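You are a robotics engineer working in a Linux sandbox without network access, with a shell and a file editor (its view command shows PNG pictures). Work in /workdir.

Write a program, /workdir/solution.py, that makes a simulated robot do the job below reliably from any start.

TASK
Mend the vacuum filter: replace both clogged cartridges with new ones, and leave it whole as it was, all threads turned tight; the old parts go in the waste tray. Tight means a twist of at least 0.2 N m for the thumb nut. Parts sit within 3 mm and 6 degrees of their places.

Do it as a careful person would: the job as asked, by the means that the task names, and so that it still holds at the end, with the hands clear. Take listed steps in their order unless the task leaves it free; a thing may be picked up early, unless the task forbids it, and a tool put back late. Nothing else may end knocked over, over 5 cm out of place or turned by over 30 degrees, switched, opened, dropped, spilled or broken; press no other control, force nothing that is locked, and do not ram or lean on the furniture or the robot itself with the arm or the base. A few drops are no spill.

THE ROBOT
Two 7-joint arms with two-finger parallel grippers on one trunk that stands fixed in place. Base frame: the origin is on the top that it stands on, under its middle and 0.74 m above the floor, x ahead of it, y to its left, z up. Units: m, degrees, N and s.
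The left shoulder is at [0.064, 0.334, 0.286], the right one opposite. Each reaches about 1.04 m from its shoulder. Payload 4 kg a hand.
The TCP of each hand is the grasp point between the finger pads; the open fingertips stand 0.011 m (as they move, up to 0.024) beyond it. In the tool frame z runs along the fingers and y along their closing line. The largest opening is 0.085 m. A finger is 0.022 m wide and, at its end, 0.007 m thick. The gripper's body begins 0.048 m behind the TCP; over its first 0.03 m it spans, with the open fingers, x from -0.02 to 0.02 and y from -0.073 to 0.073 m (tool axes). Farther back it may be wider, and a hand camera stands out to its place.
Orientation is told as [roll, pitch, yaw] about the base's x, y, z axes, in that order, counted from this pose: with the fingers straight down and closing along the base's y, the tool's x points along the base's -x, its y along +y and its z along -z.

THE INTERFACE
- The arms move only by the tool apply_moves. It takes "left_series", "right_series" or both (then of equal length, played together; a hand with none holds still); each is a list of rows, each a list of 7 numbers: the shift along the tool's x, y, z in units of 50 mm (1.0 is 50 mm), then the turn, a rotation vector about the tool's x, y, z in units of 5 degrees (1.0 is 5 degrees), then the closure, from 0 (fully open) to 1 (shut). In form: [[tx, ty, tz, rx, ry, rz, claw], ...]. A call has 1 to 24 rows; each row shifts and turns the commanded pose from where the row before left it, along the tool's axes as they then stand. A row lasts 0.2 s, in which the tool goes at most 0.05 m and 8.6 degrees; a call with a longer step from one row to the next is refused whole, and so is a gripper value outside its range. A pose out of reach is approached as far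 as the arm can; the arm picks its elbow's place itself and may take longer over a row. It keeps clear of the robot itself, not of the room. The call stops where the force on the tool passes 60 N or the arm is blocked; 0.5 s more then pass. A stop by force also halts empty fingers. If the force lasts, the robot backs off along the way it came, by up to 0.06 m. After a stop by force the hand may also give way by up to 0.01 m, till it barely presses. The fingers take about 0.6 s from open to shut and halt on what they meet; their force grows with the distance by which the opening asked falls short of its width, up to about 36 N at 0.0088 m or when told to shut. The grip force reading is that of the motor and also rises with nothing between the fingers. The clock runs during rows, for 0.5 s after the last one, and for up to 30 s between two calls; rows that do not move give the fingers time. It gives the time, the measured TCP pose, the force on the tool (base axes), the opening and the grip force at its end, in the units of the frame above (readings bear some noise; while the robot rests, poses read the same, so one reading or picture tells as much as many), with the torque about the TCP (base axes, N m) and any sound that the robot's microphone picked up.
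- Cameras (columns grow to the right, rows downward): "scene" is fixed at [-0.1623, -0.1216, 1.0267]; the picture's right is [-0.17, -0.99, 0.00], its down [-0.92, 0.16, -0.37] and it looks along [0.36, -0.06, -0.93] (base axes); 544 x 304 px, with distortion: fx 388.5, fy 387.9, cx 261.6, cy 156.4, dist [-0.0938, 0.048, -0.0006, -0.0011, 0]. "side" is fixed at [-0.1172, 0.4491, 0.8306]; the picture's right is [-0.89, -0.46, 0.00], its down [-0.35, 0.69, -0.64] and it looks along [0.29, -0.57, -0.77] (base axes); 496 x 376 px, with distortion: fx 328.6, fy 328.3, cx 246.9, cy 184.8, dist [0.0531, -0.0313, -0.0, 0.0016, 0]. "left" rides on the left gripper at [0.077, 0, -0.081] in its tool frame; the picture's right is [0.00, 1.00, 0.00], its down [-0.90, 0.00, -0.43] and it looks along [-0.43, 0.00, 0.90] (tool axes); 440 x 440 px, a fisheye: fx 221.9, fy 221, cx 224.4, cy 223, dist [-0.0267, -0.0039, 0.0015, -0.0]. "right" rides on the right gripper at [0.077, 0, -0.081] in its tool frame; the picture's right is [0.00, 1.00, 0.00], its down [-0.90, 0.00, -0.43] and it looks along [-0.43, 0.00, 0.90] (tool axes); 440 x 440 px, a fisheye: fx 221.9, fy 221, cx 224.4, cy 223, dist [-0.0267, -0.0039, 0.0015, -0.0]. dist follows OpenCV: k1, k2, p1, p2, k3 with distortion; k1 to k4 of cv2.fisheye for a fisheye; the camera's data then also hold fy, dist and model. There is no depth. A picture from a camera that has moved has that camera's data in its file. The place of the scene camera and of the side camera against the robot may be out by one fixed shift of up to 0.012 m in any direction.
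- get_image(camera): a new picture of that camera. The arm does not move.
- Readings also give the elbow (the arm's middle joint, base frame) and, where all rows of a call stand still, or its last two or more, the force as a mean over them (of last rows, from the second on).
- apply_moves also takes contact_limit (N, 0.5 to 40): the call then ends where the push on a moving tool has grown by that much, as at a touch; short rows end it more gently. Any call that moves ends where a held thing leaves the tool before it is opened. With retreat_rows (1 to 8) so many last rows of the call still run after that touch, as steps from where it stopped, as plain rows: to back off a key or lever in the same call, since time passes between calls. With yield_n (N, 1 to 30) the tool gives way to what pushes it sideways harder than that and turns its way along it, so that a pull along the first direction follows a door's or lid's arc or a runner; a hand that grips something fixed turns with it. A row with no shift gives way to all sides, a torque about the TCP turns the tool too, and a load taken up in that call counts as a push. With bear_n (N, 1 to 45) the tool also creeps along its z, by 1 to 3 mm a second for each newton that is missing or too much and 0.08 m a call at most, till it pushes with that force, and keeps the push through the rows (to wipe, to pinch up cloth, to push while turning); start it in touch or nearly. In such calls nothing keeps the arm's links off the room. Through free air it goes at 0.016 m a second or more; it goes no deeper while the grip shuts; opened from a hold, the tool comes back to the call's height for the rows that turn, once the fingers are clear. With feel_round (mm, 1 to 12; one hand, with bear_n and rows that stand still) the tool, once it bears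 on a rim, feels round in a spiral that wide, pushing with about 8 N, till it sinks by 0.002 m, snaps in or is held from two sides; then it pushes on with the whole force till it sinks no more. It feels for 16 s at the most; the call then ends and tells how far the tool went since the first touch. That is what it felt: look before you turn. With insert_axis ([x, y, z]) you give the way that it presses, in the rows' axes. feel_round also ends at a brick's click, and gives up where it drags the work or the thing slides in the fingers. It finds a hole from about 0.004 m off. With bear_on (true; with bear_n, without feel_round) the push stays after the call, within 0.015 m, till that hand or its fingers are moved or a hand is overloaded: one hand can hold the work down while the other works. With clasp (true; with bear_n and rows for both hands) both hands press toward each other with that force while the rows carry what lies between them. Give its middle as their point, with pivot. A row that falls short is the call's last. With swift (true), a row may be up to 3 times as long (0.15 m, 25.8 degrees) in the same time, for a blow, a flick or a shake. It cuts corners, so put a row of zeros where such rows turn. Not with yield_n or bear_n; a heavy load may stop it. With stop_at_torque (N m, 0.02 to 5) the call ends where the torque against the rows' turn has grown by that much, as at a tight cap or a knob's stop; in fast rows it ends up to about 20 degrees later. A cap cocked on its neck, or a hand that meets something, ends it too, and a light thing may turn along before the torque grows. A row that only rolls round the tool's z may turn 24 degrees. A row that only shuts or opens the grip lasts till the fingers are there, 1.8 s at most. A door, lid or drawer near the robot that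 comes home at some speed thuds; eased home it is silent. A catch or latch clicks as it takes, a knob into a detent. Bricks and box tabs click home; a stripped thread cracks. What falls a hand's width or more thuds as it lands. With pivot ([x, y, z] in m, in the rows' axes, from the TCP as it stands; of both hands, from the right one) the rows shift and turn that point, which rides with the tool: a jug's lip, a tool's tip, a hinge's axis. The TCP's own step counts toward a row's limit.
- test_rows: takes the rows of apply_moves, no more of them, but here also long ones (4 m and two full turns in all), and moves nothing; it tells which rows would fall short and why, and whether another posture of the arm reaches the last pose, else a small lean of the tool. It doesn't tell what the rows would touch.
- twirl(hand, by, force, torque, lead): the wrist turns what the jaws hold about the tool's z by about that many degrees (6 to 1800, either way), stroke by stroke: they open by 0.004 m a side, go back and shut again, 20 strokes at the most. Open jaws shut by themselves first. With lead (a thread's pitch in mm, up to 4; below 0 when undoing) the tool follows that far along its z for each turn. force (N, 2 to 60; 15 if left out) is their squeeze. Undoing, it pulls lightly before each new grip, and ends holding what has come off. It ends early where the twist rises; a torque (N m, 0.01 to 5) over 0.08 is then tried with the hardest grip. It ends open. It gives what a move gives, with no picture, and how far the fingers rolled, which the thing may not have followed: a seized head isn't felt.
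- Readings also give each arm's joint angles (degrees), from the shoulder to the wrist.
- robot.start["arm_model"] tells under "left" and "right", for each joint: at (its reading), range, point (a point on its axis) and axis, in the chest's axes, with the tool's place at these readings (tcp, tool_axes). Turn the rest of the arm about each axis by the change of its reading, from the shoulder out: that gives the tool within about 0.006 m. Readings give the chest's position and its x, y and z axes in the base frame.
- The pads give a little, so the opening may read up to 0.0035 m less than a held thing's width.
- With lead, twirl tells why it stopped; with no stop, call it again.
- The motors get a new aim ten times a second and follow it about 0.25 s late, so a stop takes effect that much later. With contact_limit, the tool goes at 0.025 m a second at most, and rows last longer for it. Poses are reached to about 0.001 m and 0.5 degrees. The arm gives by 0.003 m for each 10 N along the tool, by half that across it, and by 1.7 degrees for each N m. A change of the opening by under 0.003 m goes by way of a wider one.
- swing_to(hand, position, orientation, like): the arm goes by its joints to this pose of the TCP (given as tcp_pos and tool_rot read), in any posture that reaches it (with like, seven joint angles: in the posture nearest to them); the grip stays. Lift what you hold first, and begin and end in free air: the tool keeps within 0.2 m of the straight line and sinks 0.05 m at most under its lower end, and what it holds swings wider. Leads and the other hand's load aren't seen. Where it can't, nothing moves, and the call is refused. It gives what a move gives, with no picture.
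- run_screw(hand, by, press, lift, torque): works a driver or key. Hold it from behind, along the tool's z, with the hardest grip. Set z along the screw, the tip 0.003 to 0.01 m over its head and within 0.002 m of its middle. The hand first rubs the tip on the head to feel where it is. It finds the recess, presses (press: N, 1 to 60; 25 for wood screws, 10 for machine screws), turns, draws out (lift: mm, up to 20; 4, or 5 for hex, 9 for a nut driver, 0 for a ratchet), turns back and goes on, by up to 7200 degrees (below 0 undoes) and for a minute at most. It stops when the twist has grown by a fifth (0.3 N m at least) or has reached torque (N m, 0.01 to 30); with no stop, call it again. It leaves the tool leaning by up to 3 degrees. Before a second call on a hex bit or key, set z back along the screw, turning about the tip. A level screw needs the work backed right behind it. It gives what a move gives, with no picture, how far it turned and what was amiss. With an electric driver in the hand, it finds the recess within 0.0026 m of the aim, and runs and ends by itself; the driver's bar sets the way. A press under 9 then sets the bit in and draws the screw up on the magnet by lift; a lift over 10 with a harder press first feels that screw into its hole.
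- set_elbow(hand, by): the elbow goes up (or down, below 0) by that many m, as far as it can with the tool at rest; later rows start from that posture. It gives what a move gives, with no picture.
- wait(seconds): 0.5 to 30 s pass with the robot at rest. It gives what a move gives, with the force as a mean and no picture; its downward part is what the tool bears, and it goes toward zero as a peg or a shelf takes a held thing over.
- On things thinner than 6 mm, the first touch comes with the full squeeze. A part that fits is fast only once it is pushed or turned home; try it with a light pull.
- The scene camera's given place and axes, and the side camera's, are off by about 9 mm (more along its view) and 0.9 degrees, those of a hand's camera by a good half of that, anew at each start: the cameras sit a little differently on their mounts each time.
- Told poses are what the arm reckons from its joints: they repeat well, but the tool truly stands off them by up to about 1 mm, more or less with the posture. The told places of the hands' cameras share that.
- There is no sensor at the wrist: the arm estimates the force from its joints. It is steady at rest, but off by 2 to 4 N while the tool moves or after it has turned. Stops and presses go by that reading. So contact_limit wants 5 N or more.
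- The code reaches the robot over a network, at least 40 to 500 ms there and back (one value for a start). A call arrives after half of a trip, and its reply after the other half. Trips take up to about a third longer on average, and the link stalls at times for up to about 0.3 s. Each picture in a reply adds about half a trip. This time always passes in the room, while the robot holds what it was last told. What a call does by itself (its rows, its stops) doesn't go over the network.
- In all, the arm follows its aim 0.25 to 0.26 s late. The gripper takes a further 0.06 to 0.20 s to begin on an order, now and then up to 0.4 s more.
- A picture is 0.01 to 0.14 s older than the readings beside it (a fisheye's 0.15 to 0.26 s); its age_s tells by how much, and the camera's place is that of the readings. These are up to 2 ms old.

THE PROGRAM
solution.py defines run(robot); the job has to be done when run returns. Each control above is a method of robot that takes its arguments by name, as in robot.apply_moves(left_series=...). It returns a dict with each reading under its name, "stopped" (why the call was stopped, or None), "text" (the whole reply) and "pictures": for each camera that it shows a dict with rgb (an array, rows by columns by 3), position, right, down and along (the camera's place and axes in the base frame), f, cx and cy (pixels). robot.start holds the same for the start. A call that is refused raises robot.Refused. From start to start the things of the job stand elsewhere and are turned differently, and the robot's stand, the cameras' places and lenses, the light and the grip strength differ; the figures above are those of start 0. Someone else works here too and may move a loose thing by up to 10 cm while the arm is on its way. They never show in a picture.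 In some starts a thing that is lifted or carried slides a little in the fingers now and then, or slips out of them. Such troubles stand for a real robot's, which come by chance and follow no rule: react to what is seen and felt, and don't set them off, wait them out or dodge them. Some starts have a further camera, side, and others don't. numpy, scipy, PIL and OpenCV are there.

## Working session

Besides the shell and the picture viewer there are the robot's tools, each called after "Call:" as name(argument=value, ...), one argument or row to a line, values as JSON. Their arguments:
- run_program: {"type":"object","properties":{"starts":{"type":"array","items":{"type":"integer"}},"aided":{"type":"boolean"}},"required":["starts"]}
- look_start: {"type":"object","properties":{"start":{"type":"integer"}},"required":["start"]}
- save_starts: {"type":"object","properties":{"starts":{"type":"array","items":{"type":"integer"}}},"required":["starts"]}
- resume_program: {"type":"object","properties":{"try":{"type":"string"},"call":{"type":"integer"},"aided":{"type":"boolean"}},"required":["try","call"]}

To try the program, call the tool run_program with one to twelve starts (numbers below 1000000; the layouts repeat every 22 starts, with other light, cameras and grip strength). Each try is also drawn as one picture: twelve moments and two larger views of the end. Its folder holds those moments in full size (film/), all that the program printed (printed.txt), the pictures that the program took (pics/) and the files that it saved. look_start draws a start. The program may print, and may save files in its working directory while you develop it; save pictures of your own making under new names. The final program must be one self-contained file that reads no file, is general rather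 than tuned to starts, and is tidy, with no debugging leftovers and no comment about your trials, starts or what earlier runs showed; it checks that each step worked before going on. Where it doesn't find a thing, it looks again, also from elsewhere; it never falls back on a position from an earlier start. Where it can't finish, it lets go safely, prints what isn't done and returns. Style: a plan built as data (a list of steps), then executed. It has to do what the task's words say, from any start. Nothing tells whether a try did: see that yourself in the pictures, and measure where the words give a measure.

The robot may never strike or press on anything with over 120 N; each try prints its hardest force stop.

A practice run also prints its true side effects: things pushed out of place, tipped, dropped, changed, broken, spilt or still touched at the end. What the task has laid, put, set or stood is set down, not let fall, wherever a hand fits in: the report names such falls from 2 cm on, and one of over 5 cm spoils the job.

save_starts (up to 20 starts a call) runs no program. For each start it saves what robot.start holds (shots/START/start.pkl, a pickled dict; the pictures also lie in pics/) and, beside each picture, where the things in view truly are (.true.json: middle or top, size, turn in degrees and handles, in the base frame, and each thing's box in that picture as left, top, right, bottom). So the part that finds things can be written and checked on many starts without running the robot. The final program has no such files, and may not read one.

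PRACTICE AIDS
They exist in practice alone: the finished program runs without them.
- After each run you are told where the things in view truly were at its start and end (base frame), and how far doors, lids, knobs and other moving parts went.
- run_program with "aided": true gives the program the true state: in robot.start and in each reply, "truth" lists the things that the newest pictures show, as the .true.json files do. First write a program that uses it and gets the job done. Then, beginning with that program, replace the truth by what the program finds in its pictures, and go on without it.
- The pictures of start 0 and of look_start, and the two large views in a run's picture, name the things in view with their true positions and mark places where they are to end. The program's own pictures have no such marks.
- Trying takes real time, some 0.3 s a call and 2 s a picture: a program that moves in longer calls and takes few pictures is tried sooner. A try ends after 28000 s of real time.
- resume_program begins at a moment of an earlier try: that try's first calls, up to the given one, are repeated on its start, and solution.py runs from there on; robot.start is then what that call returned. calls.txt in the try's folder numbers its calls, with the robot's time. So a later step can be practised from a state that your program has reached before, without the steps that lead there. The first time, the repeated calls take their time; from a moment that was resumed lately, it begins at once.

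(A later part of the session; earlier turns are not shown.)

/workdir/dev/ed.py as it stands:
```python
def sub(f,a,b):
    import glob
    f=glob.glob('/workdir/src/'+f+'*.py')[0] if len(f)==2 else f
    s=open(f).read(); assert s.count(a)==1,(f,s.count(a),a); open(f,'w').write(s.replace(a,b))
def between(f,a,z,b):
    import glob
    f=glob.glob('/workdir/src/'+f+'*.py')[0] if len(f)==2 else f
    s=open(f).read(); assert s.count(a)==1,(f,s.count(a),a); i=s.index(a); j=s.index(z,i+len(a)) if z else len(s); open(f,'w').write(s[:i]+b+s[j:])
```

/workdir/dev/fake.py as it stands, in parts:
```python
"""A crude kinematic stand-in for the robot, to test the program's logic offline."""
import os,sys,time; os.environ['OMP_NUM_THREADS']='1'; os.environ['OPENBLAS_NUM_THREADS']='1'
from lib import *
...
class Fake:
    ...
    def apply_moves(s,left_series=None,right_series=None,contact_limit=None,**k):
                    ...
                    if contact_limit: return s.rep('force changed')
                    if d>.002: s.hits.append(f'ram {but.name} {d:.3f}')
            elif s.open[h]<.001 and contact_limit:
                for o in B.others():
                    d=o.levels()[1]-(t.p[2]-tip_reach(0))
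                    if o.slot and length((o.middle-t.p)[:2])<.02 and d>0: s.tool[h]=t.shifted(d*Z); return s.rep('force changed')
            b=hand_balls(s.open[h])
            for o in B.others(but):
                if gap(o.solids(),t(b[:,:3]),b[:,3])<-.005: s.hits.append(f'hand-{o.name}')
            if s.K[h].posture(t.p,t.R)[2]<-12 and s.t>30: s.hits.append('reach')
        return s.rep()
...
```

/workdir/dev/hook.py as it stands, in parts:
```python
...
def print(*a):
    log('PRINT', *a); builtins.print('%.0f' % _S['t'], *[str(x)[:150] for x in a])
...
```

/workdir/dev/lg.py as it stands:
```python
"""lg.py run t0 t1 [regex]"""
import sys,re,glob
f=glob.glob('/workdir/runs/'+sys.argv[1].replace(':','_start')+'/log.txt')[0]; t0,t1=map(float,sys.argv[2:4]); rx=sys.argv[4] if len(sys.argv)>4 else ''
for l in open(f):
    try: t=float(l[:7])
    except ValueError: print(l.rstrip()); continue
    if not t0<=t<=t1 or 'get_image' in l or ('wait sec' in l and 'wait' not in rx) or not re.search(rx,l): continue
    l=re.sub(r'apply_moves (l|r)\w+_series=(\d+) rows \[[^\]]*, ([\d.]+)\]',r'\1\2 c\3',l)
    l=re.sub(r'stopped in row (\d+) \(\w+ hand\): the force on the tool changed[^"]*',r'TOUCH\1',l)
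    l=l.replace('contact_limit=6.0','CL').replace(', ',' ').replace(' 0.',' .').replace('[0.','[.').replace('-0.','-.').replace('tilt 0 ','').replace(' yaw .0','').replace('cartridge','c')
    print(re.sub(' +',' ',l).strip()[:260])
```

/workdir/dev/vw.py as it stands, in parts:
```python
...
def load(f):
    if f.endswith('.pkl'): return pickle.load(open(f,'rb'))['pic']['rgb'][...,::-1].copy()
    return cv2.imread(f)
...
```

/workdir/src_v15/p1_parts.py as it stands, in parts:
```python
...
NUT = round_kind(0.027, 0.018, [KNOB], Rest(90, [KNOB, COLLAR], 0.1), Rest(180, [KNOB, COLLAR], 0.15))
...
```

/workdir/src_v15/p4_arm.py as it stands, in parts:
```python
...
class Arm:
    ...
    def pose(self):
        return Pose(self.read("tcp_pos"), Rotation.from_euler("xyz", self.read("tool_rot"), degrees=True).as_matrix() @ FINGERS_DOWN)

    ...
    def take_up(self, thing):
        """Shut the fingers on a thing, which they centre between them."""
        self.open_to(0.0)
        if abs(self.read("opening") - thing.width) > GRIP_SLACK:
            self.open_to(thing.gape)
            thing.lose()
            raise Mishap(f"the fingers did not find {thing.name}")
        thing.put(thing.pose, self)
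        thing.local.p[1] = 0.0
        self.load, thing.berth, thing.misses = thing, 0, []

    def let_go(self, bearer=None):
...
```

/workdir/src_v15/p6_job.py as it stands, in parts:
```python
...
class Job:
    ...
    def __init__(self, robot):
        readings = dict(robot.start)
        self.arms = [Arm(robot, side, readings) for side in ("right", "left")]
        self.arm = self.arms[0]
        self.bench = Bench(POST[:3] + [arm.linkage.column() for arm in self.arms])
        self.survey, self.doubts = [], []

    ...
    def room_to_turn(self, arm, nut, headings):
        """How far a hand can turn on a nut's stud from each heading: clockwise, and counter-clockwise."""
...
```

Call:
run_program(
  starts=[18,7,14,16],
  aided=true,
)

```text
start 18: the program ran to its end; ended at 2026 s after 908 calls; force stops 0; side effects: none; picture: runs/019_start18/film.png
truly, at the start (base frame, m): filter manifold middle [0.175, 0.089, 0.058], turned -80.0 degrees; new cartridge middle [0.181, -0.142, 0.028], turned -79.0 degrees; filter bowl middle [0.167, 0.13, 0.064], turned -80.0 degrees; new cartridge middle [-0.014, -0.109, 0.028], turned -126.0 degrees; filter bowl middle [0.182, 0.048, 0.064], turned -80.0 degrees; filter yoke middle [0.175, 0.089, 0.104], turned -80.0 degrees; thumb nut middle [0.158, 0.182, 0.119], turned -80.0 degrees; thumb nut middle [0.191, -0.004, 0.119], turned -80.0 degrees; clogged cartridge middle [0.167, 0.13, 0.063], turned -80.0 degrees; clogged cartridge middle [0.182, 0.048, 0.063], turned -80.0 degrees; waste tray top [0.268, 0.417, 0.004], turned -87.0 degrees; leaflet middle [0.416, 0.065, 0.133], turned -90.0 degrees; waste tray middle [0.268, 0.417, 0.015], turned -87.0 degrees; door lever middle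 [0.464, 0.861, 0.281], turned to -0.0 degrees (shut 0.0, open 40.0)
truly, at the end (base frame, m): filter manifold middle [0.171, 0.088, 0.058], turned -84.0 degrees; new cartridge middle [0.167, 0.129, 0.063], turned -81.0 degrees; filter bowl middle [0.166, 0.129, 0.064], turned -10.0 degrees; new cartridge middle [0.175, 0.046, 0.063], turned -140.0 degrees; filter bowl middle [0.176, 0.046, 0.064], turned 156.0 degrees; filter yoke middle [0.171, 0.088, 0.104], turned -84.0 degrees; thumb nut middle [0.161, 0.181, 0.119], turned -110.0 degrees; thumb nut middle [0.181, -0.006, 0.119], turned 102.0 degrees; clogged cartridge middle [0.266, 0.46, 0.032], turned -126.0 degrees; clogged cartridge middle [0.27, 0.373, 0.032], turned 54.0 degrees; waste tray top [0.268, 0.417, 0.004], turned -87.0 degrees; leaflet middle [0.416, 0.065, 0.133], turned -90.0 degrees
truly, parts that move: door lever turns from 0 (shut) to 40 (open) degrees: -0 at the start, -0 to -0 on the way, -0 at the end; brown mailer left inner wall turns from 90 (shut) to 0 (open) degrees: 0 at the start, 0 to 0 on the way, 0 at the end; brown mailer left wall top turns from 90 (shut) to 0 (open) degrees: -0 at the start, -0 to -0 on the way, -0 at the end; brown mailer left outer wall turns from 90 (shut) to 0 (open) degrees: -0 at the start, -0 to -0 on the way, -0 at the end; brown mailer left back ear turns from 90 (shut) to 0 (open) degrees: 0 at the start, 0 to 0 on the way, 0 at the end; brown mailer left lid wing turns from 90 (shut) to 0 (open) degrees: 0 at the start, 0 to 0 on the way, 0 at the end
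1902 nut 2 is tight: 0.44 N m
2009 nut 1 is tight: 0.40 N m
2025 The filter is mended. [] 74 views

start 7: the program ran to its end; ended at 1612 s after 929 calls; force stops 0; side effects: none; picture: runs/019_start7/film.png
truly, at the start (base frame, m): filter manifold middle [0.173, -0.049, 0.058], turned -67.0 degrees; new cartridge middle [0.14, -0.27, 0.028], turned -101.0 degrees; filter bowl middle [0.156, -0.01, 0.064], turned -67.0 degrees; new cartridge middle [0.155, -0.334, 0.028], turned -74.0 degrees; filter bowl middle [0.189, -0.088, 0.064], turned -67.0 degrees; filter yoke middle [0.173, -0.049, 0.104], turned -67.0 degrees; thumb nut middle [0.136, 0.037, 0.119], turned -67.0 degrees; thumb nut middle [0.209, -0.136, 0.119], turned -67.0 degrees; clogged cartridge middle [0.156, -0.01, 0.063], turned -67.0 degrees; clogged cartridge middle [0.189, -0.088, 0.063], turned -67.0 degrees; waste tray top [0.217, 0.232, 0.004], turned -84.0 degrees; leaflet middle [0.41, -0.049, 0.133], turned -89.0 degrees; waste tray middle [0.217, 0.232, 0.015], turned -84.0 degrees
truly, at the end (base frame, m): filter manifold middle [0.172, -0.05, 0.058], turned -65.0 degrees; new cartridge middle [0.154, -0.012, 0.063], turned 127.0 degrees; filter bowl middle [0.154, -0.012, 0.064], turned -49.0 degrees; new cartridge middle [0.19, -0.087, 0.063], turned -147.0 degrees; filter bowl middle [0.19, -0.087, 0.064], turned -65.0 degrees; filter yoke middle [0.172, -0.05, 0.104], turned -64.0 degrees; thumb nut middle [0.132, 0.035, 0.119], turned 15.0 degrees; thumb nut middle [0.212, -0.135, 0.119], turned 150.0 degrees; clogged cartridge middle [0.213, 0.273, 0.032], turned -82.0 degrees; clogged cartridge middle [0.222, 0.194, 0.032], turned -98.0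 degrees; waste tray top [0.217, 0.232, 0.004], turned -84.0 degrees; leaflet middle [0.41, -0.049, 0.133], turned -89.0 degrees
truly, parts that move: door lever turns from 0 (shut) to 40 (open) degrees: -0 at the start, -0 to -0 on the way, -0 at the end
1524 nut 2 is tight: 0.38 N m
1600 nut 1 is tight: 0.54 N m
1612 The filter is mended. [] 79 views

start 14: the program ran to its end; ended at 2199 s after 1023 calls; force stops 0; side effects: none; picture: runs/019_start14/film.png
truly, at the start (base frame, m): filter manifold middle [0.183, 0.132, 0.058], turned -64.0 degrees; new cartridge middle [0.027, -0.101, 0.028], turned -114.0 degrees; filter bowl middle [0.165, 0.17, 0.064], turned -64.0 degrees; new cartridge middle [0.117, -0.235, 0.028], turned -109.0 degrees; filter bowl middle [0.202, 0.094, 0.064], turned -64.0 degrees; filter yoke middle [0.183, 0.132, 0.104], turned -64.0 degrees; thumb nut middle [0.142, 0.217, 0.119], turned -64.0 degrees; thumb nut middle [0.224, 0.047, 0.119], turned -64.0 degrees; clogged cartridge middle [0.165, 0.17, 0.063], turned -64.0 degrees; clogged cartridge middle [0.202, 0.094, 0.063], turned -64.0 degrees; waste tray top [0.21, 0.426, 0.004], turned -95.0 degrees; leaflet middle [0.407, 0.235, 0.133], turned -88.0 degrees; door lever middle [0.464, 0.861, 0.281], turned to -0.0 degrees (shut 0.0, open 40.0); waste tray middle [0.21, 0.426, 0.015], turned -95.0 degrees
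truly, at the end (base frame, m): filter manifold middle [0.174, 0.123, 0.058], turned -67.0 degrees; new cartridge middle [0.19, 0.085, 0.063], turned -115.0 degrees; filter bowl middle [0.158, 0.162, 0.064], turned -68.0 degrees; new cartridge middle [0.158, 0.161, 0.063], turned -110.0 degrees; filter bowl middle [0.191, 0.084, 0.064], turned -66.0 degrees; filter yoke middle [0.174, 0.123, 0.104], turned -67.0 degrees; thumb nut middle [0.137, 0.21, 0.119], turned -110.0 degrees; thumb nut middle [0.211, 0.037, 0.119], turned 127.0 degrees; clogged cartridge middle [0.213, 0.469, 0.032], turned -109.0 degrees; clogged cartridge middle [0.204, 0.386, 0.032], turned -80.0 degrees; waste tray top [0.21, 0.426, 0.004], turned -95.0 degrees
truly, parts that move: door lever turns from 0 (shut) to 40 (open) degrees: -0 at the start, -0 to -0 on the way, -0 at the end; brown mailer left inner wall turns from 90 (shut) to 0 (open) degrees: 0 at the start, 0 to 0 on the way, 0 at the end; brown mailer left back ear turns from 90 (shut) to 0 (open) degrees: 0 at the start, 0 to 0 on the way, 0 at the end; brown mailer left lid wing turns from 90 (shut) to 0 (open) degrees: 0 at the start, 0 to 0 on the way, 0 at the end; brown mailer left outer wall turns from 90 (shut) to 0 (open) degrees: -0 at the start, -0 to -0 on the way, -0 at the end
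465 unscrew the second thumb nut: there is no room to turn nut 2
502 unscrew the second thumb nut: there is no room to turn nut 2
545 unscrew the second thumb nut: there is no room to turn nut 2
2086 nut 2 is tight: 0.54 N m
2177 nut 1 is tight: 0.64 N m
2198 The filter is mended. [] 80 views

start 16: the program ran to its end; ended at 1649 s after 916 calls; force stops 0; side effects: none; picture: runs/019_start16/film.png
truly, at the start (base frame, m): filter manifold middle [0.189, -0.08, 0.058], turned -68.0 degrees; new cartridge middle [0.014, -0.175, 0.028], turned -73.0 degrees; filter bowl middle [0.173, -0.041, 0.064], turned -68.0 degrees; new cartridge middle [0.184, -0.368, 0.028], turned -121.0 degrees; filter bowl middle [0.204, -0.119, 0.064], turned -68.0 degrees; filter yoke middle [0.189, -0.08, 0.104], turned -68.0 degrees; thumb nut middle [0.154, 0.007, 0.119], turned -68.0 degrees; thumb nut middle [0.223, -0.168, 0.119], turned -68.0 degrees; clogged cartridge middle [0.173, -0.041, 0.063], turned -68.0 degrees; clogged cartridge middle [0.204, -0.119, 0.063], turned -68.0 degrees; waste tray top [0.189, 0.202, 0.004], turned -103.0 degrees; leaflet middle [0.398, -0.144, 0.133], turned -91.0 degrees; waste tray middle [0.189, 0.202, 0.015], turned -103.0 degrees
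truly, at the end (base frame, m): filter manifold middle [0.188, -0.079, 0.058], turned -69.0 degrees; new cartridge middle [0.203, -0.119, 0.063], turned -43.0 degrees; filter bowl middle [0.172, -0.04, 0.064], turned -80.0 degrees; new cartridge middle [0.172, -0.041, 0.063], turned 174.0 degrees; filter bowl middle [0.203, -0.118, 0.064], turned -83.0 degrees; filter yoke middle [0.187, -0.08, 0.104], turned -69.0 degrees; thumb nut middle [0.154, 0.008, 0.119], turned 22.0 degrees; thumb nut middle [0.222, -0.167, 0.119], turned 104.0 degrees; clogged cartridge middle [0.18, 0.163, 0.032], turned -84.0 degrees; clogged cartridge middle [0.196, 0.24, 0.032], turned -69.0 degrees; waste tray top [0.189, 0.202, 0.004], turned -103.0 degrees; leaflet middle [0.398, -0.144, 0.133], turned -91.0 degrees
872 fit the second new cartridge: new cartridge 2 has been moved
1555 nut 2 is tight: 0.50 N m
1639 nut 1 is tight: 0.60 N m
1649 The filter is mended. [] 80 views
```

```bash
cd /workdir/dev; cat /tmp/all1.txt; python3 lg.py 019:14 400 560 | cut -c1-200 | head -90
```

```text
 1 0 OK r0 r1 r0 r3 r0 r1 r0 l3 l4 r4 r4 r4 r4 r4 r4 l8 l8 l8 r4 r4 l5 r5 r2 l2 l1  sim 1659 cpu 131 []
 1 1 OK r0 r1 r0 r3 r0 r0 r0 l3 l4 r4 r4 r4 r4 r4 r4 l4 r8 r4 r4 r4 l5 r5 r2 r2 r1  sim 1327 cpu 73 ['hand-nut 1']
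 1 2 OK r0 r1 r0 r3 r0 r0 r0 l3 l4 r4 l4 r4 r4 r4 r4 l4 r8 r4 r4 l4 l5 r5 r2 r2 r1  sim 1498 cpu 59 ['hand-nut 1']
 1 3 OK r0 r1 r0 r3 r0 r0 r0 l3 l4 r4 r4 l4 l4 r4 r4 l4 l4 l4 l4 r4 l5 r5 r2 r2 r1  sim 1352 cpu 62 []
 1 4 OK r0 r1 r0 r3 r0 r0 r0 l3 l4 r4 r4 r4 r4 r4 r4 l8 l8 r4 r4 r4 l5 r5 r2 r2 r1  sim 1374 cpu 80 []
 1 5 OK r0 r1 r0 r3 r0 r0 r0 l3 l4 r4 l4 l4 r4 r4 r4 l4 r8 l4 r4 l4 l5 r5 r2 r2 r1  sim 1532 cpu 73 []
 1 6 OK r0 r1 r0 r3 r0 r2 r0 l3 l4 r4 r4 r4 r4 r4 r4 l8 r8 r4 r4 r4 l5 r5 r2 r2 r1  sim 1421 cpu 76 ['hand-nut 1']
 1 7 OK r0 r1 r0 r3 r0 r1 r0 l3 l4 r4 r4 r4 r4 r4 r4 l8 l8 r4 r4 r4 l5 r5 r2 r2 r1  sim 1385 cpu 85 []
 1 8 OK r0 r1 r0 r3 r0 r0 r0 l3 l4 r4 l4 l4 l4 r4 r4 l4 l8 l4 l4 l4 l5 r5 r2 r2 r1  sim 1309 cpu 82 ['hand-nut 1']
 1 9 OK r0 r1 r0 r3 r0 r1 r0 l3 l4 r4 r4 r4 r4 r4 r4 l4 l8 r4 r4 r4 l5 r5 r2 r2 r1  sim 1331 cpu 87 ['hand-nut 1']
 1 10 OK r0 r1 r0 r3 r0 r0 r0 l3 l4 r4 r4 r4 l4 r4 r4 l4 l4 r4 l4 r4 l5 r5 r2 r2 r1  sim 1444 cpu 70 ['hand-nut 1']
 1 20 OK r0 r1 r0 r3 r2 l2 l0 l3 l4 r4 r4 r4 r4 r4 r4 l8 l4 l8 r4 r4 l5 r5 r2 l2 l1  sim 1572 cpu 128 []
 1 21 OK r0 r1 r0 r3 r0 r0 r0 l3 l4 r4 r4 r4 r4 r4 r4 l4 r8 r4 r4 r4 l5 r5 r2 r2 r1  sim 1345 cpu 70 []
 1 11 OK r0 r1 r0 r3 r0 r0 r0 l3 l4 r4 r4 r4 r4 r4 r4 l4 r8 r4 r4 r4 r5 r5 r2 r2 r1  sim 1299 cpu 65 ['hand-nut 1']
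 1 12 OK r0 r1 r0 r3 r0 r0 r0 l3 l4 r4 r4 r4 r4 r4 r4 l4 r8 r4 r4 r4 l5 r5 r2 r2 r1  sim 1366 cpu 72 []
 1 13 OK r0 r1 r0 r3 r0 r0 r0 l3 l4 r4 r4 r4 r4 r4 r4 l4 r8 r4 r4 r4 r5 r5 r2 r2 r1  sim 1256 cpu 79 ['hand-nut 1']
 1 14 OK r0 r1 r0 r3 r0 r0 r0 l3 l4 r4 r4 r4 r4 r4 r4 l4 r8 r4 r4 r4 l5 r5 r2 r2 r1  sim 1426 cpu 67 []
 1 15 OK r0 r1 r0 r3 r0 r0 r0 l3 l4 r4 r4 r4 r4 r4 r4 l4 l4 r4 r4 r4 l5 r5 r2 r2 r1  sim 1303 cpu 63 ['hand-nut 1']
 1 16 OK r0 r1 r0 r3 r0 r0 r0 l3 l4 r4 r4 r4 r4 r4 r4 l4 r8 r4 r4 r4 l5 r5 r2 r2 r1  sim 1333 cpu 78 []
 1 17 OK r0 r1 r0 r3 r0 r0 r0 l3 l4 r4 r4 r4 r4 r4 r4 l4 l8 r4 r4 r4 l5 r5 r2 l2 l1  sim 1405 cpu 80 []
 1 18 OK r0 r1 r0 r3 r0 r0 r0 l3 l4 r4 r4 r4 r4 r4 r4 l4 r8 r4 r4 r4 l5 r5 r2 r2 r1  sim 1339 cpu 88 ['hand-nut 1']
 1 19 OK r0 r1 r0 r3 r0 r0 r0 l3 l4 r4 r4 r4 r4 r4 r4 l4 r8 r4 r4 r4 l5 r5 r2 r2 r1  sim 1332 cpu 76 ['hand-nut 1']
400.5 #152 r6 c0.74 -> [.143 .2148 .1392] [.1 .1 -128.2] [.0 2.4 .1] [-.37 .13 .16] .0252
402.1 #153 r2 c0.52 -> [.1434 .2143 .1392] [.0 .2 -128.9] [.5 .2 -.4] [-.17 -.03 .12] .0408
404.7 #154 r6 c0.52 -> [.1429 .2141 .1395] [.0 .0 111.4] [1.3 1.6 -.1] [-.28 .1 .14] .0408
405.8 #155 r1 c0.52 -> [.1434 .2139 .1393] [.0 .0 111.5] [1.6 1.2 .1] [-.2 .18 .18] .0408
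407.4 #156 r2 c0.74 -> [.1426 .2137 .1399] [.1 .1 111.6] [.4 -.9 2.2] [-.12 .36 .12] .0267
409.8 #157 r6 c0.74 -> [.143 .2146 .14] [.3 -.1 -128.7] [-1.4 .7 -1.1] [-.02 -.13 .02] .0267
411.4 #158 r2 c0.52 -> [.1438 .2145 .1397] [.3 -.1 -128.5] [2.4 .2 -.1] [-.01 .2 .08] .0411
413.9 #159 r6 c0.52 -> [.1438 .2142 .1399] [.2 .0 111.2] [1.4 -.1 -.2] [-.11 .14 .08] .0411
415.1 #160 r1 c0.52 -> [.144 .2142 .1399] [.2 .0 111.4] [1.1 .2 .2] [-.18 .17 .05] .0411
416.3 #161 r1 c0.52 -> [.1441 .2143 .1386] [-.3 .0 111.4] [1.0 .3 .4] [-.23 .18 .08] .0411
417.6 #162 r1 c0.52 -> [.144 .2143 .1388] [-.3 .0 110.9] [1.4 .7 1.3] [-.27 .22 .14] .0411
419.2 #163 r2 c0.74 -> [.1426 .2137 .14] [.1 .1 111.1] [-1.0 -2.8 2.4] [.03 .2 .19] .0267
421.6 #164 r6 c0.74 -> [.1428 .2145 .1401] [.1 .0 -128.5] [-1.5 -1.5 .3] [-.3 .09 .13] .0267
423.4 #165 r2 c0.52 -> [.1437 .2149 .1401] [.1 .1 -128.7] [1.6 .5 .5] [-.26 .09 .11] .0408
426.0 #166 r6 c0.52 -> [.1432 .2147 .1404] [-.3 .0 111.2] [1.7 .9 -.7] [-.24 .3 .21] .0408
427.2 #167 r1 c0.52 -> [.1437 .2147 .139] [.2 .0 111.3] [1.5 .5 -.1] [-.18 .21 .25] .0408
428.4 #168 r1 c0.52 -> [.1437 .2146 .1404] [.2 .0 111.3] [1.5 1.0 .1] [-.25 .15 .2] .0408
429.6 #169 r1 c0.52 -> [.1439 .2144 .1394] [-.3 .0 111.3] [1.5 1.6 1.0] [-.39 .23 .14] .0408
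431.2 #170 r2 c0.74 -> [.1422 .2141 .1396] [-.1 .1 111.4] [-.3 -.7 .9] [-.33 .4 .12] .0252
433.5 #171 r6 c0.74 -> [.1425 .2141 .1396] [.2 .2 -128.4] [-1.5 -.6 -1.3] [-.36 -.01 .22] .0252
435.4 #172 r2 c0.52 -> [.1443 .2147 .1397] [.1 .1 -129.0] [1.4 2.3 -.6] [-.36 .15 .27] .0408
438.0 #173 r6 c0.52 -> [.1433 .2146 .1399] [-.1 .2 111.3] [.9 .5 1.5] [-.06 .16 .1] .0408
439.2 #174 r1 c0.52 -> [.1447 .215 .1399] [.0 .2 111.4] [1.5 .1 1.3] [-.02 .21 .06] .0408
440.4 #175 r1 c0.52 -> [.1447 .2149 .1398] [-.1 -.3 111.4] [1.4 -.3 .6] [-.02 .2 .06] .0408
442.0 #176 r2 c0.74 -> [.1426 .2141 .14] [.3 -.2 111.5] [.1 -.9 .9] [-.17 .5 .14] .0267
444.4 #177 r6 c0.74 -> [.1427 .214 .1402] [.1 .2 -128.6] [-1.0 -1.4 .6] [-.32 .09 .24] .0267
445.9 #178 r2 c0.52 -> [.1443 .2146 .1402] [.1 .2 -128.6] [1.0 .8 .2] [-.18 .16 .2] .0411
448.5 #179 r6 c0.52 -> [.1438 .2149 .141] [.1 -.2 111.0] [1.9 1.3 2.2] [-.41 .35 .14] .0411
449.6 #180 r1 c0.52 -> [.1443 .2146 .1407] [.1 -.2 111.2] [1.2 1.3 1.2] [-.46 .22 .12] .0411
451.2 #181 r2 c0.74 -> [.1424 .2143 .141] [.0 -.2 111.3] [-.2 -.1 1.2] [-.37 .13 .08] .0267
453.6 #182 r6 c0.74 -> [.1426 .2142 .1413] [.2 .0 -128.5] [-.7 -.3 -.3] [-.35 .29 .1] .0267
455.2 #183 r2 c0.52 -> [.1443 .2147 .1409] [.0 .0 -128.8] [.4 -.1 .4] [-.11 .2 .04] .0408
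457.8 #184 r6 c0.52 -> [.1444 .215 .1411] [-.1 -.2 111.0] [2.1 1.7 1.1] [-.37 .38 -.08] .0408
459.0 #185 r1 c0.52 -> [.1443 .2144 .1408] [-.1 -.2 111.2] [1.8 .9 .8] [-.27 .27 -.08] .0408
460.6 #186 r2 c0.74 -> [.1426 .2136 .1409] [.2 -.1 111.2] [-.5 -1.0 1.7] [-.34 .32 -.16] .0249
462.9 #187 r6 c0.74 -> [.1428 .2147 .1411] [.1 .2 -128.2] [-1.8 -1.3 .3] [-.08 .24 -.01] .0249
464.9 #188 r2 c0.52 -> [.1428 .2147 .1411] [.1 .2 -128.1] [1.2 .7 -.1] [-.13 .17 .06] .0408
464.9 PRINT unscrew the second thumb nut: there is no room to turn nut 2
466.8 #189 r2 c0.52 -> [.1451 .2141 .2009] [.0 .2 -128.6] [.9 .5 -.7] [-.21 .09 .15] .0408
468.5 #190 r2 c0.42 -> [.1449 .214 .2004] [.1 .2 -128.6] [1.7 .4 .2] [-.21 .2 .19] .0489
471.6 #191 swing_to hand=right position=[.14412806509066248 .21321367527658797 .20032925623131356] orientation=[.08225685335765212 .10009248488422634 175.69894438637218] like=[81.2546740049629 37.3967
475.6 #192 swing_to hand=right position=[.14280000000000007 .21469999999999995 .2] orientation=[.0 .0 120.00000000000001] like=[81.35505854165166 37.52870552319183 .0 72.967476961489 -.0 69.5038175153
477.1 VIEW 14 right
477.1 measure manifold match .83 seen .94 d .9 at [.1843 .1295 .058 ] ERR [ 1.3 -.5 -. ] yaw -.0 ttilt 0
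477.1 measure leaflet match .96 seen .42 d 6.5 at [.4074 .2382 .1325] ERR [ .4 3.2 -.5] yaw .8 ttilt 0
477.1 measure tray match .80 seen .36 d 7.5 at [.208 .4169 .015 ] ERR [-2. -9.1 . ] yaw .6 ttilt 0
477.1 measure manifold match .83 seen .94 d .9 at [.1843 .1295 .058 ] ERR [ 1.3 -.5 -. ] yaw -.0 ttilt 0
479.2 #195 r1 c0.42 -> [.1434 .2145 .1768] [.2 -.2 119.8] [1.3 .5 .4] [-.22 .26 .16] .0489
480.4 #196 r1 c0.42 -> [.1434 .2144 .1766] [.1 -.2 119.9] [1.7 1.0 -.1] [-.29 .29 .17] .0489
481.6 #197 r1 c0.42 -> [.1433 .2141 .1755] [.1 -.2 119.9] [1.3 .7 .3] [-.22 .23 .22] .0489
482.8 #198 r1 c0.42 -> [.1433 .2141 .1756] [.1 -.2 119.9] [1.3 .8 .1] [-.24 .21 .22] .0489
484.3 VIEW 15 right
484.3 measure manifold match .82 seen .89 d .2 at [.1843 .1293 .058 ] ERR [ 1.3 -.7 -. ] yaw -.1 ttilt 0
484.3 measure leaflet match 1.00 seen .39 d 6.5 at [.4075 .2381 .1325] ERR [ .5 3.1 -.5] yaw .8 ttilt 0
484.3 measure tray match .67 seen .29 d 3.1 at [.2086 .4251 .015 ] ERR [-1.4 -.9 -. ] yaw .6 ttilt 0
484.3 measure manifold match .82 seen .89 d .2 at [.1843 .1293 .058 ] ERR [ 1.3 -.7 -. ] yaw -.1 ttilt 0
487.9 #201 r9 c0.42 CL -> [.1429 .2136 .1406] [.2 -.1 119.9] [.6 -.7 1.7] [.0 .13 -.03] .0489
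489.2 #202 r1 c0.42 -> [.143 .2138 .1401] [.1 .2 111.3] [.1 -.1 1.1] [-.01 .04 -.01] .0489
490.4 #203 r1 c0.42 -> [.143 .2139 .1408] [.1 .1 111.3] [-.1 .4 1.3] [-.08 -.01 -.04] .0489
501.5 #204 twirl hand=right by=-120.0 lead=-1.0 force=30 -> [.1426 .2145 .1424] [.1 -.1 -128.6] [.0 -.1 .4] [.05 -.09 .0] .0405 ['fingers rolled: -120.0' 'strokes: 2']
501.5 PRINT unscrew the second thumb nut: there is no room to turn nut 2
503.4 #205 r2 c0.52 -> [.1428 .2144 .1998] [.0 .0 -128.6] [.2 -.6 .3] [.03 .09 -.01] .0405
505.0 #206 r2 c0.42 -> [.1429 .2145 .1997] [.1 .0 -128.6] [.1 -1.2 .6] [.11 .1 -.04] .0495
508.4 #207 swing_to hand=right position=[.1424640952170479 .21432397333377967 .19975316284164127] orientation=[.08227895655004698 2.4159492431674905e-05 175.6989363717963] like=[81.38723458923462 37.5
512.4 #208 swing_to hand=right position=[.14259999999999984 .21449999999999997 .2] orientation=[.0 .0 120.00000000000001] like=[81.37250495602119 37.49832984817245 .0 73.02428055921553 -.0 69.47738959
513.9 VIEW 16 right
513.9 measure manifold match .80 seen .94 d .6 at [.1842 .1297 .058 ] ERR [ 1.2 -.3 -. ] ttilt 0
513.9 measure leaflet match .96 seen .42 d 6.4 at [.4073 .2381 .1325] ERR [ .3 3.1 -.5] yaw .8 ttilt 0
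513.9 measure tray match .76 seen .36 d 7.5 at [.2078 .4168 .015 ] ERR [-2.2 -9.2 -. ] yaw .6 ttilt 0
513.9 measure manifold match .80 seen .94 d .6 at [.1842 .1297 .058 ] ERR [ 1.2 -.3 -. ] ttilt 0
515.9 #211 r1 c0.42 -> [.1428 .2145 .1761] [.3 .0 119.7] [.5 .9 .9] [-.18 -.02 .03] .0495
517.1 #212 r1 c0.42 -> [.1428 .2143 .1763] [.3 .0 119.7] [.5 .9 .1] [-.18 .03 .02] .0495
518.3 #213 r1 c0.42 -> [.1427 .2142 .1763] [-.2 .1 120.3] [.3 .4 .4] [-.13 .02 .03] .0495
519.8 VIEW 17 right
519.8 measure manifold match .80 seen .90 d .3 at [.1843 .1294 .058 ] ERR [ 1.3 -.6 -. ] ttilt 0
519.8 measure leaflet match 1.00 seen .39 d 6.4 at [.4074 .2381 .1325] ERR [ .4 3.1 -.5] yaw .8 ttilt 0
519.8 measure tray match .74 seen .31 d 7.8 at [.2078 .4165 .015 ] ERR [-2.2 -9.5 -. ] yaw .6 ttilt 0
519.8 measure manifold match .80 seen .90 d .3 at [.1843 .1294 .058 ] ERR [ 1.3 -.6 -. ] ttilt 0
521.8 #216 r1 c0.42 -> [.1427 .2142 .1763] [-.2 .1 120.2] [.2 -.5 .4] [.0 .04 .04] .0495
523.0 #217 r1 c0.42 -> [.1433 .2138 .176] [.2 .0 119.9] [.6 .3 .5] [-.14 .09 .01] .0495
525.8 #218 r9 c0.42 CL -> [.1435 .2134 .1413] [.2 .0 119.9] [-1.1 .1 1.8] [-.1 -.17 .02] .0495
527.0 #219 r1 c0.42 -> [.143 .2146 .1406] [.2 .0 119.9] [-1.1 -1.4 2.3] [.16 -.16 .06] .0495
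528.2 #220 r1 c0.42 -> [.1433 .2139 .1416] [.1 .0 119.9] [-.3 -1.2 .9] [.09 .0 .03] .0495
529.3 #221 r1 c0.42 -> [.1431 .214 .1413] [.1 .0 119.9] [-.3 -.4 1.3] [.0 .01 .05] .0495
530.6 #222 r1 c0.42 -> [.1424 .2137 .1413] [.0 .0 111.3] [-.5 -.9 .6] [.12 -.11 .07] .0495
531.7 #223 r1 c0.42 -> [.1435 .2141 .1409] [.0 .0 111.4] [-1.1 -1.5 .5] [.16 -.18 .03] .0495
532.9 #224 r1 c0.42 -> [.1435 .2141 .1408] [.0 .0 111.4] [-1.5 -1.6 .3] [.19 -.23 .02] .0495
534.1 #225 r1 c0.42 -> [.1423 .2137 .141] [.0 .0 111.4] [-.3 -.8 1.3] [.14 -.05 -.03] .0495
545.2 #226 twirl hand=right by=-120.0 lead=-1.0 force=30 -> [.1426 .2142 .1413] [-.1 -.1 -128.5] [-.3 .5 -.6] [-.15 -.07 .04] .0405 ['fingers rolled: -120.0' 'strokes: 2']
545.2 PRINT unscrew the second thumb nut: there is no room to turn nut 2
```

View /workdir/runs/019_start14/film.png

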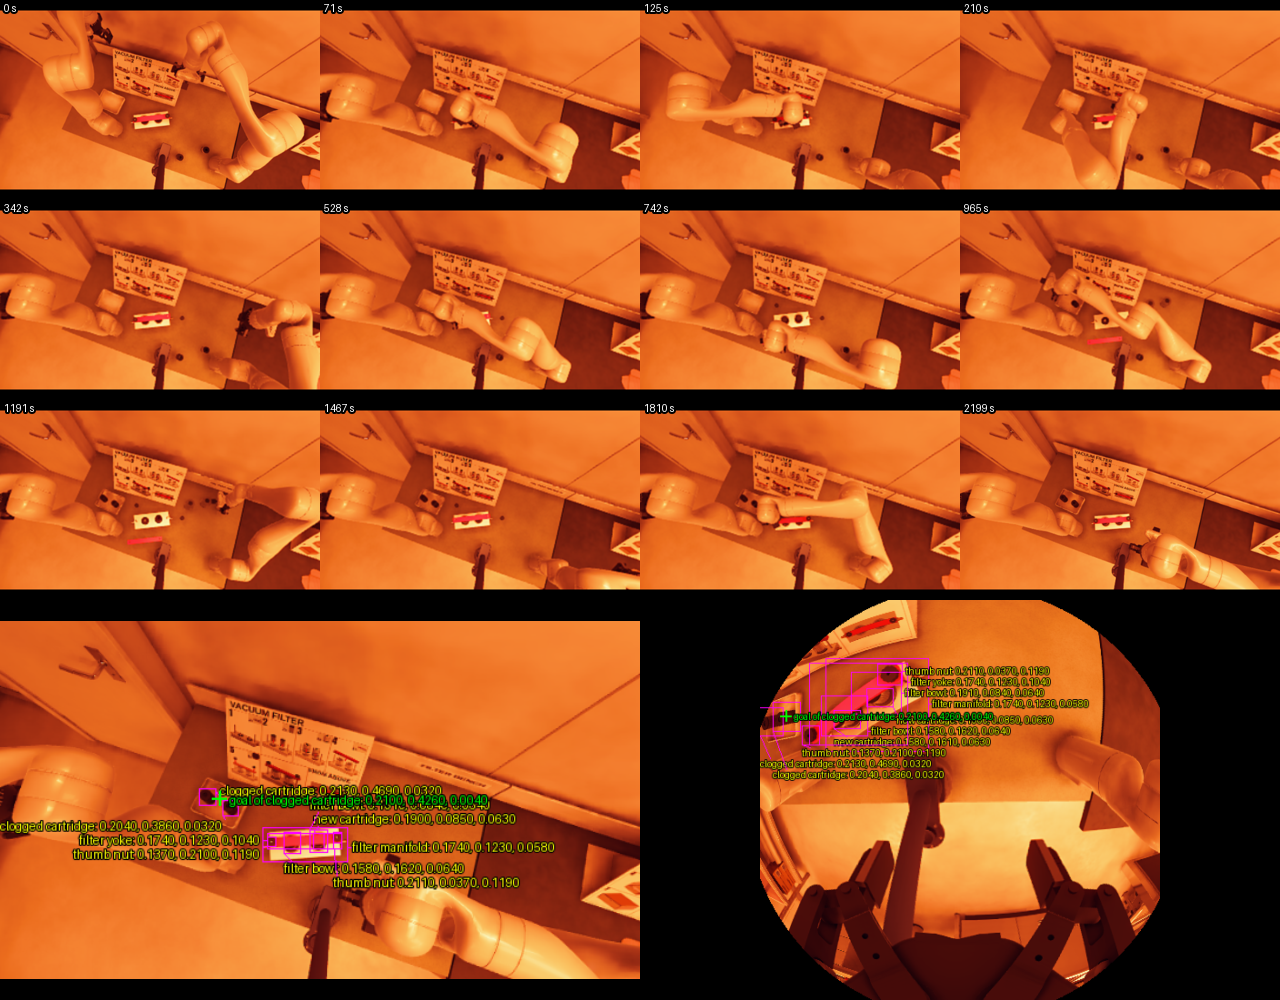

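```bash
cd /workdir/dev && python3 - <<'E'
import pickle,glob,numpy as np
for r in ('14','18'):
    last=None
    for f in sorted(glob.glob(f'../runs/019_start{r}/v*.pkl')):
        d=pickle.load(open(f,'rb'))
        m=[t for t in d['st']['truth'] if t['name']=='filter manifold']
        if m:
            c=np.r_[m[0]['centre'][:2],m[0]['yaw']/1000]
            if last is None or abs(c-last).max()>0.0015: print(r,f[-8:],round(d['st']['t']),(c*1000).round(1)); last=c
E
python3 lg.py 019:14 1400 1900 'STEP|feel_round|twirl|GRIP' | cut -c1-330; python3 lg.py 019:18 0 2100 'STEP' 
```

```text
14 v001.pkl 24 [183. 132. -64.]
14 v010.pkl 296 [183. 130. -65.]
14 v071.pkl 1692 [181. 124. -65.]
14 v076.pkl 1954 [174. 123. -67.]
18 v001.pkl 23 [175.  89. -80.]
18 v065.pkl 1570 [173.  88. -81.]
18 v070.pkl 1796 [171.  88. -84.]
1417.8 GRIP yoke match 1.00 seen .68 d .5 slid False at [.1849 .1296 .1783] ERR [-.1 .6 .3] yaw .3 t| before at [.1847 .1291 .1783] ERR [-.3 .1 .3] ttilt 0
1423.1 GRIP yoke match 1.00 seen .68 d .4 slid False at [.1845 .1285 .1416] ERR [-.5 .5 -.4] yaw .3 t| before at [.1841 .1283 .1416] ERR [-.9 .3 -.4] yaw .3 ttilt 0
1443.1 #665 r5 c1.0 bear_n=8 feel_round=4 -> [.1826 .13 .1258] [.1 .5 -63.5] [-.6 -.7 -1.4] [.03 -.05 -.16] .0279 ['the right tool went since the first touch: [-.0009 .0007 -.0043]' 'stopped in row 5 (right hand): it sank and bears again or is held from two si
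1454.9 STEP 20 screw the first thumb nut on calls 671
1527.5 GRIP nut 1 match .71 seen .37 d .1 slid False at [.2239 .0445 .125 ] ERR [-.1 -.5 -. ] t| before at [.2239 .0446 .125 ] ERR [-.1 -.4 -. ] ttilt 0
1545.8 #710 l5 c1.0 bear_n=8 feel_round=4 -> [.2209 .0385 .1416] [.4 -.2 -93.7] [-4.4 2.8 12.0] [-.04 .03 .02] .0249 ['the left tool went since the first touch: [-.0031 -.0058 -.0003]']
1561.2 #711 twirl hand=left by=170.0 lead=1.0 force=20 torque=0.3 -> [.2208 .0392 .1414] [.0 .1 97.3] [.0 .6 -.9] [-.06 .07 -.05] .0375 ['fingers rolled: 170.0' 'strokes: 2']
1655.8 STEP 21 screw the second thumb nut on calls 751
1743.9 GRIP nut 2 match .56 seen .38 d .9 slid False at [.14 .2076 .125 ] ERR [-1. -1.4 -. ] t| before at [.1407 .2081 .125 ] ERR [-.3 -.9 -. ] ttilt 0
1762.2 #797 r5 c1.0 bear_n=8 feel_round=4 -> [.1371 .209 .1417] [.4 .4 -140.0] [2.3 4.1 1.5] [-.2 -.1 -.03] .0261 ['the right tool went since the first touch: [-.0035 .0007 -.0014]']
1770.2 #798 twirl hand=right by=110.0 lead=1.0 force=20 torque=0.3 -> [.1359 .2075 .1387] [-.1 -.1 109.8] [.4 1.3 -1.3] [-.26 -.05 -.03] .0384 ['fingers rolled: 110.0' 'strokes: 2']
.0 STEP 0 draw the hands in calls 0
18.8 STEP 1 find the filter calls 7
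22.9 STEP 2 find the leaflet calls 10
22.9 STEP 3 check the right hand's camera calls 10
70.4 STEP 4 find a new c calls 20
70.4 STEP 5 find the other new c calls 20
70.4 STEP 6 find the waste tray calls 20
70.4 STEP 7 check the left hand's camera calls 20
124.9 STEP 8 unscrew the first thumb nut calls 40
329.8 STEP 9 unscrew the second thumb nut calls 119
569.4 STEP 10 lift off the yoke calls 208
614.0 STEP 11 lift off the first bowl calls 232
667.5 STEP 12 lift off the second bowl calls 258
721.9 STEP 13 put the first clogged c in the tray calls 287
792.5 STEP 14 put the second clogged c in the tray calls 320
851.3 STEP 15 fit the first new c calls 349
953.4 STEP 16 fit the second new c calls 399
1100.5 STEP 17 put the first bowl back calls 474
1172.1 STEP 18 put the second bowl back calls 513
1252.2 STEP 19 put the yoke back calls 557
1335.3 STEP 20 screw the first thumb nut on calls 596
1533.5 STEP 21 screw the second thumb nut on calls 676
1786.5 STEP 22 tighten the second thumb nut calls 792
1901.8 STEP 23 tighten the first thumb nut calls 849
2009.0 STEP 24 look the filter over calls 902
```

```bash
cd /workdir/dev && python3 - <<'E'
from ed import *
sub('fake.py',"s.hits.append(f'hand-{o.name}')","s.hits.append(f'hand-{o.name}@'+'/'.join(x.name for x in traceback.extract_stack()[-7:-2] if x.name not in ('call','play','move','attempt')))")
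sub('fake.py',"import os,sys,time;","import os,sys,time,traceback;")
E
timeout 550 python3 fake.py 13
```

```text
nut 2 is tight: 0.50 N m
nut 1 is tight: 0.50 N m
13 OK r0 r1 r0 r3 r0 r0 r0 l3 l4 r4 r4 r4 r4 r4 r4 l4 r8 r4 r4 r4 r5 r5 r2 r2 r1  sim 1256 cpu 58 ['hand-nut 1@tighten/wrench/line', 'hand-nut 1@tighten/wrench/notch/roll']
```

```bash
cd /workdir/dev && python3 - <<'E'
from ed import *
sub('fake.py',"b[:,3])<-.005: s.hits","b[:,3])<(-.008 if o.kind is NUT else -.005): s.hits")
sub('p6','''        arm = self.arm
        room = self.room_to_turn(arm, nut, arm.pose.yaw)
''','''        arm, aside = self.arm, np.array([0, -25, 25])
        room = max((self.room_to_turn(arm, nut, arm.pose.yaw + aside) + [-aside, aside]).T, key=sum)
''')
sub('p4','''        self.load, thing.berth, thing.misses = thing, 0, []
''','''        self.load, thing.fallen, thing.berth, thing.misses = thing, False, 0, []
''')
E
(timeout 560 python3 fake.py 3 13 5 slips=0.004 tips=1 tries=8 > /tmp/a.txt 2>&1 &  timeout 560 python3 fake.py 7 18 1 moves=0.003 tries=8 > /tmp/b.txt 2>&1; wait); cat /tmp/a.txt /tmp/b.txt | grep -v tight | uniq -c | cut -c6-220
```

```text
 1 3 OK r0 r1 r0 r3 r0 r0 r0 l3 l4 r4 r4 l4 l4 r4 r4 l4 l4 l4 l4 r4 l5 r5 r2 r2 r1  sim 1352 cpu 47 []
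 1    [slid new cartridge 2 ]
 1    [slid nut 2 ]
 1 13 OK r0 r1 r0 r3 r0 r0 r0 l3 l4 r4 r4 r4 r4 r4 r4 l4 r8 r4 r4 r4 r5 r5 r2 r2 r1  sim 1260 cpu 48 []
 1    [slid yoke ]
 1    [dropped bowl 2 [0.074 0.077 0.028] 90 ]
 1 lift off the second bowl: bowl 2 slipped out of the fingers
 7 lift off the second bowl: no hand could get at bowl 2
 1 5 FAIL r0 r1 r0 r3 r0 r0 r0 l3 l4 r4 l4 l4 r11  sim 760 cpu 58 []
 1    [moved bowl 2 [-0.001 -0.022  0.   ] ]
 1 put the first bowl back: bowl 2 has been moved
 1    [moved manifold [0.018 0.032 0.   ] ]
 1 7 OK r0 r1 r0 r3 r0 r1 r0 l3 l4 r4 r4 r4 r4 r4 r4 l8 l8 r5 r4 r4 l5 r5 r2 r3 r1  sim 1397 cpu 53 []
 1    [moved tray [-0.024  0.05   0.   ] ]
 1 18 OK r0 r1 r0 r3 r0 r0 r0 l3 l4 r4 r4 r4 r4 r4 r4 l4 r8 r4 r4 r4 l5 r5 r2 r2 r1  sim 1339 cpu 55 []
 1 1 OK r0 r1 r0 r3 r0 r0 r0 l3 l4 r4 r4 r4 r4 r4 r4 l4 r8 r4 r4 r4 l5 r5 r2 r2 r1  sim 1327 cpu 52 []
```

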